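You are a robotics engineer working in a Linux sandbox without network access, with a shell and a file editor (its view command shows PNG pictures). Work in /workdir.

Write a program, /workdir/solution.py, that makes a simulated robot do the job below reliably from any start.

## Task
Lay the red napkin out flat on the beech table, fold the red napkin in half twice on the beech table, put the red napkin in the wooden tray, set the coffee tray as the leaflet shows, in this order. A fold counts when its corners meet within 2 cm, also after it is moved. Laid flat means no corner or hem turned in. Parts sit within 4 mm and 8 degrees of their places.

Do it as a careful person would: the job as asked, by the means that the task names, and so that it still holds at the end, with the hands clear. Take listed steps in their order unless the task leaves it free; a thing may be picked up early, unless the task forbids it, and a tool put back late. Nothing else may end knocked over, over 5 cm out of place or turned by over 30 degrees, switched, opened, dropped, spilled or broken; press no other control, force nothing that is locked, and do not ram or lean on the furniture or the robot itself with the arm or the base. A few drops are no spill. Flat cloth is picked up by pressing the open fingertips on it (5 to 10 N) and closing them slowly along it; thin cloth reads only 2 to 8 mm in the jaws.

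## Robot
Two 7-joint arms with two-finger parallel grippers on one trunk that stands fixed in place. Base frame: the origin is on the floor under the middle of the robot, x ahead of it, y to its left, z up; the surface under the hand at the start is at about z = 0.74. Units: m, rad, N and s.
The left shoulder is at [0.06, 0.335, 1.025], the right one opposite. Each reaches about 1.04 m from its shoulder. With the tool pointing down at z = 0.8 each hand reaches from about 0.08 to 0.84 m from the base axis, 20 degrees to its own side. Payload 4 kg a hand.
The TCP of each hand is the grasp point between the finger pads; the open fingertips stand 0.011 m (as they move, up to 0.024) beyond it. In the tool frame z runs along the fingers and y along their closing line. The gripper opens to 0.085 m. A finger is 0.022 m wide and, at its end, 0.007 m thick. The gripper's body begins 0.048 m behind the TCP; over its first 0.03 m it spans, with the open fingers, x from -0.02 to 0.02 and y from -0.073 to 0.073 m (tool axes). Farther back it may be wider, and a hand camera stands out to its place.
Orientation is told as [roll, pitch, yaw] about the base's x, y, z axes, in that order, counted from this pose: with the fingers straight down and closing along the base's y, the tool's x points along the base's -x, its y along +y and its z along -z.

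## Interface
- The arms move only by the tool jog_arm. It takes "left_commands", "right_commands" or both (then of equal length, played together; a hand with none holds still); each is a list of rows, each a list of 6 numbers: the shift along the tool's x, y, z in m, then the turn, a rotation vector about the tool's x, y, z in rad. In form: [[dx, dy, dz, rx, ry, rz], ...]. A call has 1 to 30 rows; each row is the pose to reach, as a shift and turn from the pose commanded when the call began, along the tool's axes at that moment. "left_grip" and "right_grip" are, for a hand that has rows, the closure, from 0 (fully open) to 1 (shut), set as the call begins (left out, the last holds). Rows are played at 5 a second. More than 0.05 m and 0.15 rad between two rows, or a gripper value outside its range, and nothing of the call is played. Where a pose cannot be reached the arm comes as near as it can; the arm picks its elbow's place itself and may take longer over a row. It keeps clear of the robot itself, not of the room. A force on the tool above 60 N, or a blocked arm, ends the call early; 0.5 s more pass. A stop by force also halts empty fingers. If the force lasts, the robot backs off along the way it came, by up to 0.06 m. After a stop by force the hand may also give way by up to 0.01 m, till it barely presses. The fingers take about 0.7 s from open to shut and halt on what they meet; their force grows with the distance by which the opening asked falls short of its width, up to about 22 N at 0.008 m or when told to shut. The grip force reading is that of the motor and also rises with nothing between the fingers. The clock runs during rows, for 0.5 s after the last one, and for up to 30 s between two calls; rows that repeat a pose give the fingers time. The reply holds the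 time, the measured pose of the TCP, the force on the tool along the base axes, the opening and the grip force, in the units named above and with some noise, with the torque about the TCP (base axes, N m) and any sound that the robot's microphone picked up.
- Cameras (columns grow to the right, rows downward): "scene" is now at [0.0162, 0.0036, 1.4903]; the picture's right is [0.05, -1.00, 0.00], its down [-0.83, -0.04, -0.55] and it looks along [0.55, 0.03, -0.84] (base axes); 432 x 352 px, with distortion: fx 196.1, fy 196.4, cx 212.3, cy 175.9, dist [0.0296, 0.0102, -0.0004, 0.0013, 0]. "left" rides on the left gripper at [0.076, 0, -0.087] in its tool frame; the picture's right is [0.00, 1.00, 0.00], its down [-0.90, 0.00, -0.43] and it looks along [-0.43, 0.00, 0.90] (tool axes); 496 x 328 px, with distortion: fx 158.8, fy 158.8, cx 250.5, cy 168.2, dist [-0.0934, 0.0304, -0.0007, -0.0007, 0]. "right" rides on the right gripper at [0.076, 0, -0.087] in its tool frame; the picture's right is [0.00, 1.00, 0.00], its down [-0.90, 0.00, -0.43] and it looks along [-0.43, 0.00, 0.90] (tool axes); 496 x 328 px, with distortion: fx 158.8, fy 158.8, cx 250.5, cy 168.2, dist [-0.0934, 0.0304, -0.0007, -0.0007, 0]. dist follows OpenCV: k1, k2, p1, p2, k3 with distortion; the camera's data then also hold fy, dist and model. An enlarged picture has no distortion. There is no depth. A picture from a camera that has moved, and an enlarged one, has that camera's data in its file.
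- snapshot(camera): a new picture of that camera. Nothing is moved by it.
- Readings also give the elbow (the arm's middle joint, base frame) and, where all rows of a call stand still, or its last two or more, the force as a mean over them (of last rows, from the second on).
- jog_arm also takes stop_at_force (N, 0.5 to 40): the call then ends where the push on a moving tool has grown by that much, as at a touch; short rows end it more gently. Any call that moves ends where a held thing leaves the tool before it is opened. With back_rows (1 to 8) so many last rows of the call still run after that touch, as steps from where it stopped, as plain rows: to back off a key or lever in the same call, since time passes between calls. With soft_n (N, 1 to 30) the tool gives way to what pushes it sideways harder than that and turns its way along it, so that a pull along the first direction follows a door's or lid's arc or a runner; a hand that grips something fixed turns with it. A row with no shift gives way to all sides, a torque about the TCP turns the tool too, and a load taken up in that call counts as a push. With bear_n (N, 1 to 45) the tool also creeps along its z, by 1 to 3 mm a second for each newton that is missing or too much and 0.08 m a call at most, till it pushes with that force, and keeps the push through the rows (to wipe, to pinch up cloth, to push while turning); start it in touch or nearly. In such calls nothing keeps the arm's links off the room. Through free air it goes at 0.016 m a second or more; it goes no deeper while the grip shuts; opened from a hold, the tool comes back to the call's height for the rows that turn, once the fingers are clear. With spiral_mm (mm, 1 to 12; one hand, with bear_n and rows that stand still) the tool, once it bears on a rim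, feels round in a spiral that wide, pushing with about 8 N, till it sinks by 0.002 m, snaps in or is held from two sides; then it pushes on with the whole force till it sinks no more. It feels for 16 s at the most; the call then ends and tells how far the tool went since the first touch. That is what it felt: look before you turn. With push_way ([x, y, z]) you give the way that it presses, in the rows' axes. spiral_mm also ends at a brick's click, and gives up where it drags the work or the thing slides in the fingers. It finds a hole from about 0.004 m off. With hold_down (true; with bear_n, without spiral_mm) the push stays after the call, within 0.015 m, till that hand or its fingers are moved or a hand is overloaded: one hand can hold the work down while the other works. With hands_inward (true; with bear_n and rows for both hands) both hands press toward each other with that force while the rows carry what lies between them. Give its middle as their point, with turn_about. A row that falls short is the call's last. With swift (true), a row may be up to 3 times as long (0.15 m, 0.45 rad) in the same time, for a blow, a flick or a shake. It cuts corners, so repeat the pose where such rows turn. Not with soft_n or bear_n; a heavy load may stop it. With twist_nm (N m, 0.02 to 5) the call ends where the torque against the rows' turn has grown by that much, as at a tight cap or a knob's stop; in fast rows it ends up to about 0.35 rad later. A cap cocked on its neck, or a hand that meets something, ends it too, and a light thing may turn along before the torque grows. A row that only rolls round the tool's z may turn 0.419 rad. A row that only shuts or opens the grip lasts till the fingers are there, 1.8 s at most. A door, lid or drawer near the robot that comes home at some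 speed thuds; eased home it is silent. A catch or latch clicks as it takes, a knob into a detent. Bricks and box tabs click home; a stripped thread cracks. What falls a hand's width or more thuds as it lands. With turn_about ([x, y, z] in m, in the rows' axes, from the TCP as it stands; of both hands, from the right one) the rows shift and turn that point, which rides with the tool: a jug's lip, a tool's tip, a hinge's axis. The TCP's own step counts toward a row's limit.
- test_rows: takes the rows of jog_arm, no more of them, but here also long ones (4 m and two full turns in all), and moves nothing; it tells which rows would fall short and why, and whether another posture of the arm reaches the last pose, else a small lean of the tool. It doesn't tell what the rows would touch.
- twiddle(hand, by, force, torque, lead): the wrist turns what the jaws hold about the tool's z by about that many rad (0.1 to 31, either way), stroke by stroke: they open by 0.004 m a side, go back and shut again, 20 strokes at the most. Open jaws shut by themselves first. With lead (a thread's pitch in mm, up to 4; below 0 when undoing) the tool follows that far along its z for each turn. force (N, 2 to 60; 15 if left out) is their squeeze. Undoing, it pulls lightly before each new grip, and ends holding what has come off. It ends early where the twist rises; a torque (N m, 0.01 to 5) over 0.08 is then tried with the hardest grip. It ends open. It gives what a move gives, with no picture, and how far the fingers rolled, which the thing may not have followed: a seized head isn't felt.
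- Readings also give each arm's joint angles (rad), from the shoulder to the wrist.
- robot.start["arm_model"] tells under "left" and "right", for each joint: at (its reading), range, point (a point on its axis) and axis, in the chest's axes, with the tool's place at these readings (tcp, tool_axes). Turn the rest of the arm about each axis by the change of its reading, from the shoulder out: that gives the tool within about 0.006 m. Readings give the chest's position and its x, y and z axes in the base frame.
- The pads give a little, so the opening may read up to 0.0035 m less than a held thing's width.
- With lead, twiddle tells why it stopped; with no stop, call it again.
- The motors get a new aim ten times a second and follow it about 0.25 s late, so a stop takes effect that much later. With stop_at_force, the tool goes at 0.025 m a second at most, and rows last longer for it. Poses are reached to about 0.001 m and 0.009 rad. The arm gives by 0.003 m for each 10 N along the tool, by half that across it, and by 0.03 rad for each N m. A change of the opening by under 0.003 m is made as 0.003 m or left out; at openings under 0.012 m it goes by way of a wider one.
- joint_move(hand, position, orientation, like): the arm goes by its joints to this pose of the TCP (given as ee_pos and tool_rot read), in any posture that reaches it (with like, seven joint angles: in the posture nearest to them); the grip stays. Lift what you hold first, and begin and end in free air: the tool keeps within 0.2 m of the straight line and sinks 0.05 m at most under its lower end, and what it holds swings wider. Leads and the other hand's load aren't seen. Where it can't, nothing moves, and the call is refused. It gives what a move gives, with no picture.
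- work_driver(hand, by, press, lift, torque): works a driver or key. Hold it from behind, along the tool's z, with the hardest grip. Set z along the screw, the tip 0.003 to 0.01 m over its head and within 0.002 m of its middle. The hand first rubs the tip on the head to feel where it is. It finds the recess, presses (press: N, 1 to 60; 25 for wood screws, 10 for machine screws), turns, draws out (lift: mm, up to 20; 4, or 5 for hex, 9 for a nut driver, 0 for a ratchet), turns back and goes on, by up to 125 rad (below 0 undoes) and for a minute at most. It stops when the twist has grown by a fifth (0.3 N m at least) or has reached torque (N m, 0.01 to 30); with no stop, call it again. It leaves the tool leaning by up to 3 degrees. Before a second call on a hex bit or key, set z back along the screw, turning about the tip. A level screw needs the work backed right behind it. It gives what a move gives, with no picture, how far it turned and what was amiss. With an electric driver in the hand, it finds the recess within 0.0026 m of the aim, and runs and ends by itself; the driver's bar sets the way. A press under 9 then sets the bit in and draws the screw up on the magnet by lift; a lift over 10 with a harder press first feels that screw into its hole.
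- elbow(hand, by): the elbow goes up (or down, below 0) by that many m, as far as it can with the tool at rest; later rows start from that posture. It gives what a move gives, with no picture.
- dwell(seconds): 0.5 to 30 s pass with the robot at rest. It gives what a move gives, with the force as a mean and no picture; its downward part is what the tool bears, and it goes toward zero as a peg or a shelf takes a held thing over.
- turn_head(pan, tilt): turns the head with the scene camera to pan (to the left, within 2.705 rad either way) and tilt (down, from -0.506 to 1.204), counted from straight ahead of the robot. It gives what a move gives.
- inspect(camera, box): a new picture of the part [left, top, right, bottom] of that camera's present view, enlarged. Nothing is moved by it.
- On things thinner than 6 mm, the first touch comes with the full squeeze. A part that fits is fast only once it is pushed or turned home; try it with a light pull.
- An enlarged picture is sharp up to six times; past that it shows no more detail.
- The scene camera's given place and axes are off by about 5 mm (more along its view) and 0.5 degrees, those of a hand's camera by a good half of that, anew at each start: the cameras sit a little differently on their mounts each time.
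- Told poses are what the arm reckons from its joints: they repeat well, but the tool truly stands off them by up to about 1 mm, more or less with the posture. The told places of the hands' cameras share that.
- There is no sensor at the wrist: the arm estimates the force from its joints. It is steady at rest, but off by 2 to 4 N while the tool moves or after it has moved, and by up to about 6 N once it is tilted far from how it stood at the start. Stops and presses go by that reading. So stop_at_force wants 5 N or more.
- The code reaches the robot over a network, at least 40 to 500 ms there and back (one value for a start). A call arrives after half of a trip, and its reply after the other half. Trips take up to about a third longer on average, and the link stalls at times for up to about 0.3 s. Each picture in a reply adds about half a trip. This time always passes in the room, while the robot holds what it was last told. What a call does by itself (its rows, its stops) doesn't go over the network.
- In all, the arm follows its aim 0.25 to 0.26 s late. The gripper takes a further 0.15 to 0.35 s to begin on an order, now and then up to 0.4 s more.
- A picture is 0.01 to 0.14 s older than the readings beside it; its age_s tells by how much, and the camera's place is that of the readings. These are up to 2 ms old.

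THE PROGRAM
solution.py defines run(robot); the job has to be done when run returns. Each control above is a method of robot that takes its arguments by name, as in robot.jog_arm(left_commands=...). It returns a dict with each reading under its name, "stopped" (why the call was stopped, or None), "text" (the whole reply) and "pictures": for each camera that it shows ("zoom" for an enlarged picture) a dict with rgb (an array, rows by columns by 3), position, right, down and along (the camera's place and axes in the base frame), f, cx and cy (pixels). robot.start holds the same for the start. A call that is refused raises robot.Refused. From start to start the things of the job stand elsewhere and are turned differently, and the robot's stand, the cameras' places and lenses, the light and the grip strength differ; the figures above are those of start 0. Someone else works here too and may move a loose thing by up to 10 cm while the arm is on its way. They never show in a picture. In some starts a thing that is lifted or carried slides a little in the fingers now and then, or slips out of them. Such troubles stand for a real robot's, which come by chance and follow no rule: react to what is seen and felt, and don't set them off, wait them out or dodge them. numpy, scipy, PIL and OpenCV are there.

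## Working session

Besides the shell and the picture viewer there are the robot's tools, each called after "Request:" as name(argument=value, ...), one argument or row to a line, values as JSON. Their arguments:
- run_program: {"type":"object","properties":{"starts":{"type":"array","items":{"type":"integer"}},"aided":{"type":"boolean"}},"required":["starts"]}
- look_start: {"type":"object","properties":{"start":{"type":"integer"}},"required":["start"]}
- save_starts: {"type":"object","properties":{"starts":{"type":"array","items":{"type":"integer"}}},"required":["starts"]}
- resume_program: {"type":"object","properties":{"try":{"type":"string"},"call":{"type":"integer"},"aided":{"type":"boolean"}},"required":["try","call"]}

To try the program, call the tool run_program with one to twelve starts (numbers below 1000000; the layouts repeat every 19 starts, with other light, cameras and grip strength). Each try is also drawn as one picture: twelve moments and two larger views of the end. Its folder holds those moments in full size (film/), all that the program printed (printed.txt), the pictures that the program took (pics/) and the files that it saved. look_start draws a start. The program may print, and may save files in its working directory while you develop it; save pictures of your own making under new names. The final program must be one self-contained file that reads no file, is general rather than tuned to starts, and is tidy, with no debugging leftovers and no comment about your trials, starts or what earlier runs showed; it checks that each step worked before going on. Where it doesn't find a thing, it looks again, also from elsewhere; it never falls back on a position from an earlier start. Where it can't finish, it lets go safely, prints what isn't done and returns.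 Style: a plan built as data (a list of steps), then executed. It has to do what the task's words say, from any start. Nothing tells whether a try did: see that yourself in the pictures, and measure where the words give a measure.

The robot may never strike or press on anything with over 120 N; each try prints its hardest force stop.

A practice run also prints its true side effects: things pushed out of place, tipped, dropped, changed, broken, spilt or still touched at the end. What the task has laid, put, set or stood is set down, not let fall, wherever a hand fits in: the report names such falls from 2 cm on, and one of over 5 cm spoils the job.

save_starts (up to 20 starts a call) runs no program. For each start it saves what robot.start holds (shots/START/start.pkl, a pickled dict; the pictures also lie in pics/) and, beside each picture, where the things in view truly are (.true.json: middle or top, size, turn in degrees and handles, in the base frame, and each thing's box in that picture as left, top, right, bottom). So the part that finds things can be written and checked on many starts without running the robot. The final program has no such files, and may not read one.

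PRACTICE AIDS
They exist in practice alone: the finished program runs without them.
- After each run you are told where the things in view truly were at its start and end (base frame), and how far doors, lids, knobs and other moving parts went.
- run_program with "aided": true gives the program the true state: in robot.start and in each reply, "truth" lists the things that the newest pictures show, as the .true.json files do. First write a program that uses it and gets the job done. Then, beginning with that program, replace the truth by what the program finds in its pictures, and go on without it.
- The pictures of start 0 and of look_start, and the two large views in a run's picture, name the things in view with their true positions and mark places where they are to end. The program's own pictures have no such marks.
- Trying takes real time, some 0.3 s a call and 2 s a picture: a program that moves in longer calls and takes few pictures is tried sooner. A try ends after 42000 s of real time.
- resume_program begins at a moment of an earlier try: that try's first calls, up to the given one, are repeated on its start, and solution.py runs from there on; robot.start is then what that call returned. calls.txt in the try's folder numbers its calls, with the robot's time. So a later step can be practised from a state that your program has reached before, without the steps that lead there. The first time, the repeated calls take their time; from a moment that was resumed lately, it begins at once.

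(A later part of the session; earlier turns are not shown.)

View /tmp/m0.png

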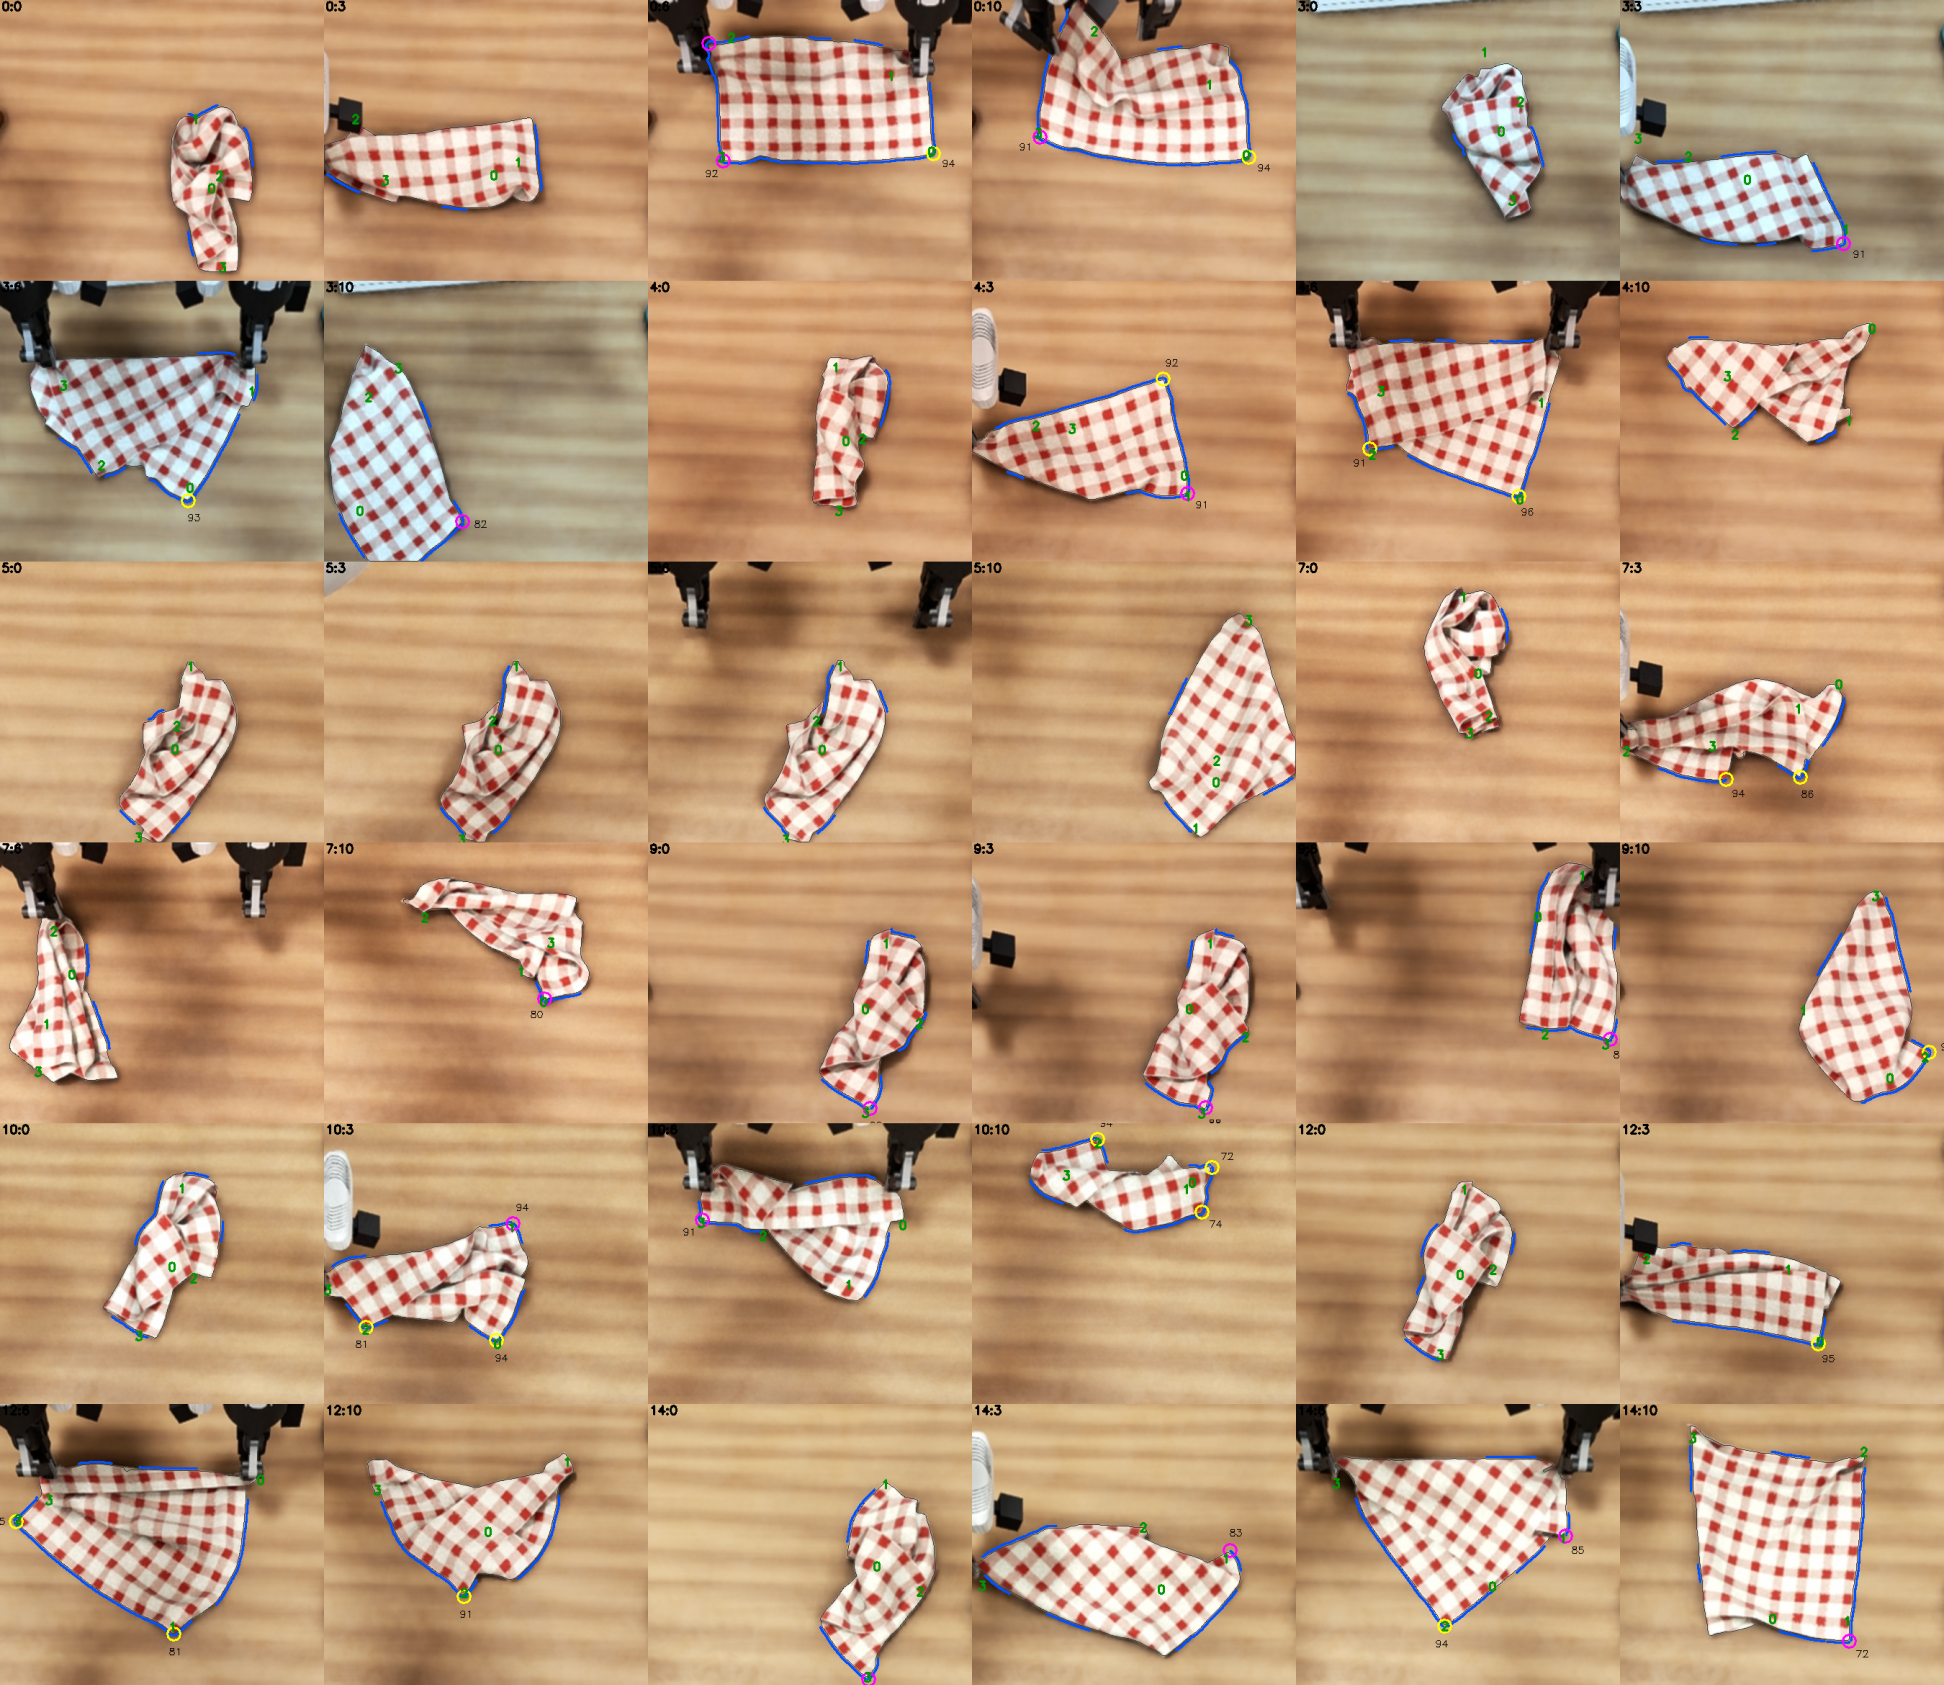

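```bash
cd /workdir; ls -la . src dev runs | head -120; cat src/10_core.py
```

```text
.:
total 48
drwxr-xr-x  8 agent agent  4096 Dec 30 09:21 .
drwxr-xr-x 22 root  root   4096 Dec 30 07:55 ..
drwxr-xr-x  2 agent agent  4096 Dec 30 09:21 dev
drwxr-xr-x  2 agent agent  4096 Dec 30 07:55 pics
drwxr-xr-x 17 agent agent  4096 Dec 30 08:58 runs
drwxr-xr-x 21 agent agent  4096 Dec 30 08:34 shots
-rw-r--r--  1 agent agent 12983 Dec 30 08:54 solution.py
drwxr-xr-x  2 agent agent  4096 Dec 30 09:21 src
drwxr-xr-x  3 agent agent  4096 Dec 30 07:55 start0

dev:
total 48
drwxr-xr-x 2 agent agent 4096 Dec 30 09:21 .
drwxr-xr-x 8 agent agent 4096 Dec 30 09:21 ..
-rw-r--r-- 1 agent agent 4467 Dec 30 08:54 base.py
-rw-r--r-- 1 agent agent  889 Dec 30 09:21 draw.py
-rw-r--r-- 1 agent agent 7227 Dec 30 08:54 e2.py
-rw-r--r-- 1 agent agent 1204 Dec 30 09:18 ik.py
-rw-r--r-- 1 agent agent  604 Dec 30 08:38 mont.py
-rw-r--r-- 1 agent agent  807 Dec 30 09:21 t.py
-rw-r--r-- 1 agent agent  918 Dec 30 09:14 tops.py
-rw-r--r-- 1 agent agent 1689 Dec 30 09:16 vis.py

runs:
total 68
drwxr-xr-x 17 agent agent 4096 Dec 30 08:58 .
drwxr-xr-x  8 agent agent 4096 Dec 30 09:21 ..
drwxr-xr-x  4 agent agent 4096 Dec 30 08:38 002_start0
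drwxr-xr-x  4 agent agent 4096 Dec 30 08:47 003_start0
drwxr-xr-x  4 agent agent 4096 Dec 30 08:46 003_start11
drwxr-xr-x  4 agent agent 4096 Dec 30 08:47 003_start2
drwxr-xr-x  4 agent agent 4096 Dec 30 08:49 003_start6
drwxr-xr-x  4 agent agent 4096 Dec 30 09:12 004_start0
drwxr-xr-x  4 agent agent 4096 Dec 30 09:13 004_start10
drwxr-xr-x  4 agent agent 4096 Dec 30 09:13 004_start12
drwxr-xr-x  4 agent agent 4096 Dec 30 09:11 004_start14
drwxr-xr-x  4 agent agent 4096 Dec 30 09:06 004_start2
drwxr-xr-x  4 agent agent 4096 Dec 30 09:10 004_start3
drwxr-xr-x  4 agent agent 4096 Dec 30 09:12 004_start4
drwxr-xr-x  4 agent agent 4096 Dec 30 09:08 004_start5
drwxr-xr-x  4 agent agent 4096 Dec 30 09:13 004_start7
drwxr-xr-x  4 agent agent 4096 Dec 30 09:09 004_start9

src:
total 28
drwxr-xr-x 2 agent agent  4096 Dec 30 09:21 .
drwxr-xr-x 8 agent agent  4096 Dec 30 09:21 ..
-rw-r--r-- 1 agent agent 10906 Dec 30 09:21 10_core.py
-rw-r--r-- 1 agent agent  6275 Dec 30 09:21 30_clothvis.py
"""Flatten, fold and put away the napkin, then set the coffee tray as its leaflet shows."""
import cv2
import numpy as np
from scipy import ndimage
from scipy.optimize import least_squares
from scipy.spatial.transform import Rotation

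HANDS = ("left", "right")
SIDE = {"left": 1.0, "right": -1.0}
TABLE_Z = 0.74
FULL_GAP = 0.085
WRIST_BACK = 0.31        # from the TCP to the wrist's bend
WRIST_NEAREST = 0.262    # the elbow folds no further than this wrist-to-shoulder distance
POSTURE = {"left": [-0.04, 0.6, -0.75, 1.34, 0.4, 1.36, 2.44],
           "right": [-0.34, 0.58, -1.0, 1.48, 0.49, 1.35, 2.44]}
FINGERS_DOWN = np.diag([-1.0, 1.0, -1.0])


class StepFailed(Exception):
    """A step that could not be brought off."""


# ---------------------------------------------------------------- geometry

def unit(angle):
    return np.array([np.cos(angle), np.sin(angle)])


def heading(v):
    return float(np.arctan2(v[1], v[0]))


def length(v):
    return np.linalg.norm(v, axis=-1)


def direction(v):
    return np.asarray(v, float) / length(v)


def turned(v, angle):
    c, s = np.cos(angle), np.sin(angle)
    return np.asarray(v, float) @ np.array([[c, s], [-s, c]])


def wrap(angle, period=2 * np.pi):
    return (angle + period / 2) % period - period / 2


def at_height(xy, z):
    xy = np.asarray(xy, float)
    return np.concatenate([xy, np.broadcast_to(z, xy.shape[:-1])[..., None]], axis=-1)


def pose(xy, z, yaw, pitch=0.0, roll=0.0):
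    """A tool pose. The yaw is not wrapped: it also tells which way the wrist is wound."""
    return np.array([xy[0], xy[1], z, roll, pitch, yaw], float)


def axes_of(tool):
    return Rotation.from_euler("xyz", tool[3:]).as_matrix() @ FINGERS_DOWN


def shifted(tool, dz=0.0, xy=(0.0, 0.0)):
    return tool + np.array([xy[0], xy[1], dz, 0, 0, 0])


def fingertip(gap):
    """How far the fingertips stand beyond the TCP at this opening."""
    return float(np.interp(gap, [0, 0.03, 0.05, 0.07, FULL_GAP], [0.0245, 0.0235, 0.0215, 0.0165, 0.011]))


def wrist_reach(hand, tool):
    """Distance from the shoulder to the wrist."""
    wrist = tool[:3] - WRIST_BACK * axes_of(tool)[:, 2]
    return float(length(wrist - [0.06, 0.335 * SIDE[hand], 1.025]))


def yaw_allowed(hand, xy, yaw):
    """Whether the last joint stays clear of its ends with the tool at this place and yaw."""
    bearing = np.arctan2(SIDE[hand] * xy[1] - 0.335, xy[0] - 0.06)
    return 0.3 < SIDE[hand] * yaw - max(1.1 * bearing, -0.9) < 5.2


def leaned_into_reach(hand, tool):
    """The pose, pitched about the jaws' closing line as little as the arm's reach asks for."""
    def fault(candidate):
        reach = wrist_reach(hand, candidate)
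        return max(WRIST_NEAREST - reach, reach - 0.70, 0.0)
    options = [tool + np.array([0, 0, 0, 0, lean, 0]) for lean in sorted(np.linspace(-0.3, 0.3, 21), key=abs)]
    return min(options, key=fault)


# ---------------------------------------------------------------- pictures

class Picture:
    """A camera picture and its projection."""

    def __init__(self, data):
        self.rgb = data["rgb"]
        self.position = np.array(data["position"], float)
        self.axes = np.array([data["right"], data["down"], data["along"]], float)
        self.focal = np.array([data["f"], data.get("fy", data["f"])], float)
        self.centre = np.array([data["cx"], data["cy"]], float)
        self.dist = data.get("dist")

    def project(self, points):
        local = (np.asarray(points, float) - self.position) @ self.axes.T
        depth = np.maximum(local[..., 2], 1e-3)
        x, y = local[..., 0] / depth, local[..., 1] / depth
        if self.dist is not None:
            k1, k2, p1, p2, k3 = self.dist
            r = x * x + y * y
            gain = 1 + r * (k1 + r * (k2 + r * k3))
            x, y = (x * gain + 2 * p1 * x * y + p2 * (r + 2 * x * x),
                    y * gain + p1 * (r + 2 * y * y) + 2 * p2 * x * y)
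        return np.stack([x, y], axis=-1) * self.focal + self.centre

    def holds(self, pixels):
        rows, columns = self.rgb.shape[:2]
        return np.all((pixels >= 0) & (pixels <= [columns - 1, rows - 1]), axis=-1)


def sample(image, pixels):
    """The image, interpolated at an array of (column, row) places."""
    flat = np.asarray(pixels, np.float32).reshape(-1, 2)
    grid = np.concatenate([flat, np.zeros((-len(flat) % 1024, 2), np.float32)]).reshape(-1, 1024, 2)
    values = cv2.remap(image, grid, None, cv2.INTER_LINEAR, borderMode=cv2.BORDER_REPLICATE)
    return values.reshape(-1, *image.shape[2:])[:len(flat)].reshape(np.shape(pixels)[:-1] + image.shape[2:])


class TopView:
    """A picture redrawn as a map of a level plane: x runs up it and y to its left."""

    def __init__(self, picture, low, high, step=0.001, z=TABLE_Z + 0.002):
        self.high, self.step = np.array(high, float), step
        rows, columns = np.round((self.high - low) / step).astype(int)
        self.xy = self.place(np.stack(np.meshgrid(np.arange(columns), np.arange(rows)), axis=-1))
        pixels = picture.project(at_height(self.xy, z))
        self.seen = picture.holds(pixels)
        self.rgb = cv2.GaussianBlur(sample(picture.rgb, pixels).astype(np.float32), (0, 0), 0.7) + 4
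        self.red = np.log(self.rgb[..., 0] / self.rgb[..., 1])
        self.yellow = np.log(self.rgb[..., 1] / self.rgb[..., 2])

    def place(self, pixels):
        return self.high - np.asarray(pixels, float)[..., ::-1] * self.step

    def pixel(self, xy):
        return ((self.high - xy) / self.step)[..., ::-1]

    def at(self, image, xy):
        return sample(image.astype(np.float32), self.pixel(xy))


def correlation(a, b):
    a, b = np.ravel(a) - np.mean(a), np.ravel(b) - np.mean(b)
    return float(a @ b / (length(a) * length(b) + 1e-9))


# ---------------------------------------------------------------- the robot

class Rig:
    """The arms and cameras, worked by absolute poses in the base frame."""

    def __init__(self, robot):
        self.robot = robot
        self.reply = robot.start
        self.aim = {hand: pose((0, 0), 0, 0) for hand in HANDS}
        self.resync()
        self.lens = {name: Picture(data) for name, data in robot.start["pictures"].items()}
        self.mount = {name: np.zeros(6) for name in self.lens}

    def resync(self):
        for hand in HANDS:
            angles = self.reply[hand + "_joint angles"]
            bearing = np.arctan2(SIDE[hand] * self.reply[hand + "_ee_pos"][1] - 0.335,
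                                 self.reply[hand + "_ee_pos"][0] - 0.06)
            self.aim[hand][5] = SIDE[hand] * (2.9 + 1.1 * bearing - angles[6])
            self.aim[hand] = self.measured(hand)

    def measured(self, hand):
        tool = np.array(list(self.reply[hand + "_ee_pos"]) + list(self.reply[hand + "_tool_rot"]), float)
        tool[5] = self.aim[hand][5] + wrap(tool[5] - self.aim[hand][5])
        return tool

    def gap(self, hand):
        return self.reply[hand + "_finger_gap"]

    def force(self, hand):
        return np.array(self.reply[hand + "_contact_force"])

    def move(self, paths, gaps=None, speed=0.22, spin=0.7, rest=0, **options):
        """Lead each hand through its waypoints, in step with the other. Tells whether all rows ran."""
        paths = {hand: np.atleast_2d(path) for hand, path in paths.items()}
        rows = {hand: [self.aim[hand]] for hand in paths}
        for leg in range(len(next(iter(paths.values())))):
            steps = {hand: paths[hand][leg] - rows[hand][-1] for hand in paths}
            seconds = max(max(length(d[:3]) / speed, length(d[3:]) / spin) for d in steps.values())
            count = max(1, int(np.ceil(5 * seconds - 1e-6)))
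            for hand in paths:
                rows[hand] += [rows[hand][-1] + steps[hand] * (i + 1) / count for i in range(count)]
        rows = {hand: np.array(r[1:] + r[-1:] * rest) for hand, r in rows.items()}
        if speed > 0.24 or spin > 0.72:
            options["swift"] = True
        while len(next(iter(rows.values()))):
            count = min(self._rows_that_fit(hand, r) for hand, r in rows.items())
            if not self._play({hand: r[:count] for hand, r in rows.items()}, gaps or {}, options):
                return False
            rows, gaps = {hand: r[count:] for hand, r in rows.items()}, None
        return True

    def _rows_that_fit(self, hand, rows):
        too_far = np.flatnonzero(length(rows[:30, 3:] - self.aim[hand][3:]) > 3.0)
        return too_far[0] if len(too_far) else min(30, len(rows))

    def _play(self, rows, gaps, options):
        call = dict(options)
        for hand, tools in rows.items():
            origin, frame = self.aim[hand][:3], axes_of(self.aim[hand])
            call[hand + "_commands"] = [
                [*map(float, (tool[:3] - origin) @ frame),
                 *map(float, Rotation.from_matrix(frame.T @ axes_of(tool)).as_rotvec())] for tool in tools]
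            if hand in gaps:
                call[hand + "_grip"] = float(np.clip(1 - gaps[hand] / FULL_GAP, 0, 1))
        self.reply = self.robot.jog_arm(**call)
        cut_short = bool(self.reply["stopped"]) or "out of reach" in self.reply["text"]
        for hand, tools in rows.items():
            self.aim[hand] = tools[-1].copy()
            off = self.measured(hand) - self.aim[hand]
            if cut_short or "bear_n" in options or length(off[:3]) > 0.004 or length(off[3:]) > 0.03:
                self.aim[hand] = self.measured(hand)
        return not cut_short

    def dash(self, paths, gaps=None):
        """A quick move of empty hands through free air."""
        return self.move(paths, gaps, speed=0.5, spin=2.0, rest=1)

    def stay(self, hands, gap=None, rows=1, **options):
        """Stand still, to work the fingers or to press."""
        gaps = None if gap is None else dict.fromkeys(hands, gap)
        return self.move({hand: self.aim[hand] for hand in hands}, gaps, rest=rows - 1, **options)

    def repose(self, hand, tool):
        """Go by the joints into the arm's usual posture."""
        self.reply = self.robot.joint_move(hand=hand, position=[float(v) for v in tool[:3]],
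                                           orientation=[float(wrap(v)) for v in tool[3:]], like=POSTURE[hand])
        self.resync()

    def snapshot(self, camera):
        self.lens[camera] = Picture(self.robot.snapshot(camera=camera)["pictures"][camera])
        return self.lens[camera]

    def enlarge(self, camera, points):
        """An enlarged picture that holds these points."""
        lens = self.lens[camera]
        pixels = lens.project(points)
        size = np.array(lens.rgb.shape[1::-1])
        low = np.clip(np.floor(pixels.min(axis=0)) - 2, 0, size - 20)
        high = np.clip(np.ceil(pixels.max(axis=0)) + 2, low + 20, size)
        reply = self.robot.inspect(camera=camera, box=[int(v) for v in (*low, *high)])
        return Picture(reply["pictures"]["zoom"])
```

```bash
cd /workdir; cat src/30_clothvis.py; cat dev/t.py dev/draw.py dev/mont.py dev/tops.py
```

```text
# ---------------------------------------------------------------- seeing the napkin

NAPKIN = 0.30
CHECK_PERIOD = 0.03425
STRIPE_WIDTH = 0.0145
FIRST_STRIPE = (0.006, 0.020)   # from a hem to the middle of its first red stripe: two hems of each kind


def stripes(distance, first):
    off = np.abs(wrap(distance - first, CHECK_PERIOD))
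    return np.clip((STRIPE_WIDTH / 2 - off) / 0.004 + 0.5, 0, 1)


def gingham(across, along):
    """Redness of the check pattern where these two stripe profiles cross."""
    return (0.17 * np.add.outer(across, along) + 0.34 * np.outer(across, along)).astype(np.float32)


class Corner:
    """A true corner of the napkin, lying open on the table."""

    def __init__(self, xy, inward, kinds, score, index):
        self.xy, self.inward, self.score, self.index = xy, inward, score, index
        self.parity = sum(kinds) % 2    # neighbouring corners differ in this


class Cloth:
    """The napkin's outline in a top view, with the hems and corners that its pattern confirms."""

    def __init__(self, view, allowed):
        self.view = view
        usable = view.seen & allowed
        tint = view.yellow - 0.2 * view.red
        wood = (tint > np.percentile(tint[usable], 90) - 0.13) & usable
        wood_tint, wood_red = np.median(tint[wood]), np.median(view.red[wood])
        bright = view.rgb[..., 0] > 0.3 * np.median(view.rgb[..., 0][wood])
        checks = (view.red > wood_red + 0.45) & (tint < wood_tint - 0.1) & bright & usable
        mask = (tint < wood_tint - 0.125) & (view.red > wood_red - 0.55) & bright & usable
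        mask = ndimage.binary_opening(mask | checks, np.ones((3, 3)))
        labels, count = ndimage.label(mask)
        votes = np.bincount(labels[checks], minlength=count + 1)
        votes[0] = 0
        self.found = votes.max() * view.step ** 2 > 1.5e-4
        if not self.found:
            return
        self.mask = ndimage.binary_fill_holes(labels == votes.argmax())
        self.area = self.mask.sum() * view.step ** 2
        self.middle = view.xy[self.mask].mean(axis=0)
        self.redness = (1 - np.exp(-view.red)).astype(np.float32)
        self._trace_outline(usable)
        self.hem = self._hem_scores() > 0.72
        self.corners = self._find_corners()

    def _trace_outline(self, usable):
        """Outline points 1 mm apart, counterclockwise, with their inward normals."""
        contours = cv2.findContours(self.mask.astype(np.uint8), cv2.RETR_EXTERNAL, cv2.CHAIN_APPROX_NONE)[0]
        points = self.view.place(max(contours, key=len)[:, 0])
        points = ndimage.gaussian_filter1d(points, 1.0, axis=0, mode="wrap")
        if cv2.contourArea(points.astype(np.float32), True) < 0:
            points = points[::-1]
        points = np.vstack([points, points[:1]])
        run = np.concatenate([[0], np.cumsum(length(np.diff(points, axis=0)))])
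        even = np.arange(0, run[-1], 0.001)
        self.outline = np.stack([np.interp(even, run, points[:, k]) for k in (0, 1)], axis=1)
        tangent = ndimage.gaussian_filter1d(self.outline, 6, axis=0, order=1, mode="wrap")
        self.normal = turned(tangent / length(tangent)[:, None], np.pi / 2)
        self.cut = self.view.at(ndimage.binary_erosion(usable, iterations=3), self.outline) < 0.5

    def _hem_scores(self):
        """For each outline point, how well the pattern beside it fits a hem rather than a fold."""
        depth, along = np.arange(2, 31) * 0.001, np.arange(-18, 19) * 0.001
        strip = self.view.at(self.redness, self.outline[:, None] + self.normal[:, None] * depth[:, None])
        strip = np.pad(strip, ((18, 18), (0, 0)), mode="wrap")
        scores = [cv2.matchTemplate(strip, gingham(stripes(along, phase), stripes(depth, first)),
                                    cv2.TM_CCOEFF_NORMED)[:, 0]
                  for first in FIRST_STRIPE for phase in np.arange(16) * CHECK_PERIOD / 16]
        return np.where(self.cut, 0, np.max(scores, axis=0))

    def _find_corners(self):
        outline, count = self.outline, len(self.outline)
        ahead, behind = np.roll(outline, -15, axis=0) - outline, np.roll(outline, 15, axis=0) - outline
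        angle = (np.arctan2(behind[:, 1], behind[:, 0]) - np.arctan2(ahead[:, 1], ahead[:, 0])) % (2 * np.pi)
        sharpest = (angle == ndimage.minimum_filter1d(angle, 21, mode="wrap")) & (angle < 2.2) & ~self.cut
        depth = np.arange(2, 36) * 0.001
        corners = []
        for index in np.flatnonzero(sharpest):
            legs = []
            for sense in (1, -1):
                points = outline[(index + sense * np.arange(4, 28)) % count]
                axis = np.linalg.svd(points - points.mean(axis=0), full_matrices=False)[2][0]
                legs.append((points.mean(axis=0), axis * np.sign(axis @ (points[-1] - points[0]))))
            (a, u), (b, v) = legs
            if abs(u @ v) > 0.55:
                continue
            xy = a + u * np.linalg.solve(np.column_stack([u, -v]), b - a)[0]
            if length(xy - outline[index]) > 0.006:
                continue
            patch = self.view.at(self.redness, xy + depth[:, None, None] * u + depth[None, :, None] * v)
            score, kinds = max(
                (correlation(patch, gingham(stripes(depth, FIRST_STRIPE[i]), stripes(depth, FIRST_STRIPE[j]))), (i, j))
                for i in (0, 1) for j in (0, 1))
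            if score > 0.72:
                corners.append(Corner(xy, direction(u + v), kinds, score, index))
        return corners

    def hem_runs(self):
        """Stretches of the outline that are one hem, as (first index, number of points)."""
        count = len(self.outline)
        hem = ndimage.minimum_filter1d(ndimage.maximum_filter1d(self.hem, 25, mode="wrap"), 25, mode="wrap")
        for corner in self.corners:
            hem[(corner.index + np.arange(-30, 31)) % count] = True
        bend = np.sum(np.roll(self.normal, 9, axis=0) * np.roll(self.normal, -9, axis=0), axis=1)
        for corner in self.corners:
            bend[(corner.index + np.arange(-22, 23)) % count] = 1
        hem &= bend > 0.8
        hem[[corner.index for corner in self.corners]] = False
        starts = np.flatnonzero(hem & ~np.roll(hem, 1))
        return [(int(first), int(np.argmin(np.roll(hem, -first)))) for first in starts]
import sys,json,glob,pickle,os,importlib.util,time
import numpy as np,cv2
def build(*parts):
    ns={}
    exec(compile(''.join(open(f).read() for f in sorted(glob.glob('/workdir/src/*.py'))),'sol','exec'),ns); return ns
globals().update(build())
def loadpic(path):
    p=json.load(open(path[:-4]+'.json')); p['rgb']=cv2.imread(path)[:,:,::-1].copy(); return Picture(p)
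def grid(ims,cols,out='/tmp/m0.png',scale=1):
    H=max(i.shape[0] for i in ims);W=max(i.shape[1] for i in ims); rows=(len(ims)+cols-1)//cols
    M=np.zeros((rows*H,cols*W,3),np.uint8)
    for k,i in enumerate(ims):
        r,c=divmod(k,cols); M[r*H:r*H+i.shape[0],c*W:c*W+i.shape[1]]=i
    if scale!=1: M=cv2.resize(M,None,fx=scale,fy=scale,interpolation=cv2.INTER_AREA)
    cv2.imwrite(out,M)
exec(open('/workdir/dev/draw.py').read())
def ip(p): return tuple(int(round(float(v))) for v in p)
def draw_cloth(c,truth=None,label=''):
    v=c.view; o=np.clip(v.rgb[...,::-1]-4,0,255).astype(np.uint8).copy()
    if c.found:
        px=v.pixel(c.outline); n=len(px)
        cv2.polylines(o,[px.round().astype(np.int32)],True,(60,60,60),1)
        for a,m in c.hem_runs():
            if m>25: cv2.polylines(o,[(px-v.pixel(c.outline+c.normal*0.003)+px)[(a+np.arange(m))%n].round().astype(np.int32)],False,(255,80,0),2)
        for k in c.corners:
            cv2.circle(o,ip(v.pixel(k.xy)),9,(255,0,255) if k.parity else (0,255,255),2); cv2.putText(o,'%d'%(100*k.score),ip(v.pixel(k.xy-k.inward*0.025)+[-8,4]),0,0.45,(0,0,0),1)
    if truth is not None:
        for i,q in enumerate(truth): cv2.putText(o,str(i),ip(v.pixel(np.array(q[:2]))+[-5,5]),0,0.55,(0,150,0),2)
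    cv2.putText(o,label,(2,14),0,0.55,(0,0,0),2)
    return o
import sys,cv2,numpy as np,os
# mont.py out cols scale files...
out,cols,sc=sys.argv[1],int(sys.argv[2]),float(sys.argv[3])
ims=[]
for f in sys.argv[4:]:
    im=cv2.imread(f); im=cv2.resize(im,None,fx=sc,fy=sc,interpolation=cv2.INTER_CUBIC if sc>1 else cv2.INTER_AREA)
    cv2.putText(im,os.path.basename(f)[:-4][:24],(2,12),0,0.45,(0,255,0),1); ims.append(im)
H=max(i.shape[0] for i in ims);W=max(i.shape[1] for i in ims)
rows=(len(ims)+cols-1)//cols
M=np.zeros((rows*H,cols*W,3),np.uint8)
for k,i in enumerate(ims):
    r,c=divmod(k,cols); M[r*H:r*H+i.shape[0],c*W:c*W+i.shape[1]]=i
cv2.imwrite(out,M)
import sys,cv2,numpy as np,glob,os,re
# tops.py run scale tags  starts
run,sc=sys.argv[1],float(sys.argv[2]); tags=sys.argv[3].split(','); starts=sys.argv[4].split(',') if len(sys.argv)>4 else [d.split('start')[1] for d in sorted(glob.glob(f'runs/{run}_start*'))]
S=int(320*sc);Hh=int(266*sc)
M=np.zeros((len(starts)*Hh,len(tags)*S,3),np.uint8)
for r,s in enumerate(starts):
    for c,t in enumerate(tags):
        f=f'runs/{run}_start{s}/top_{t}.png'
        if t.startswith('z'):
            z=sorted(glob.glob(f'runs/{run}_start{s}/pics/*_zoom.png')); k=int(t[1:]); f=z[k] if k<len(z) else ''
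        if not os.path.exists(f): continue
        im=cv2.imread(f); k=min(S/im.shape[1],Hh/im.shape[0]); im=cv2.resize(im,None,fx=k,fy=k,interpolation=cv2.INTER_AREA)[:Hh,:S]
        cv2.putText(im,f'{s}:{t}',(2,12),0,0.45,(0,255,0),1)
        M[r*Hh:r*Hh+im.shape[0],c*S:c*S+im.shape[1]]=im
cv2.imwrite('/tmp/m0.png',M)
```

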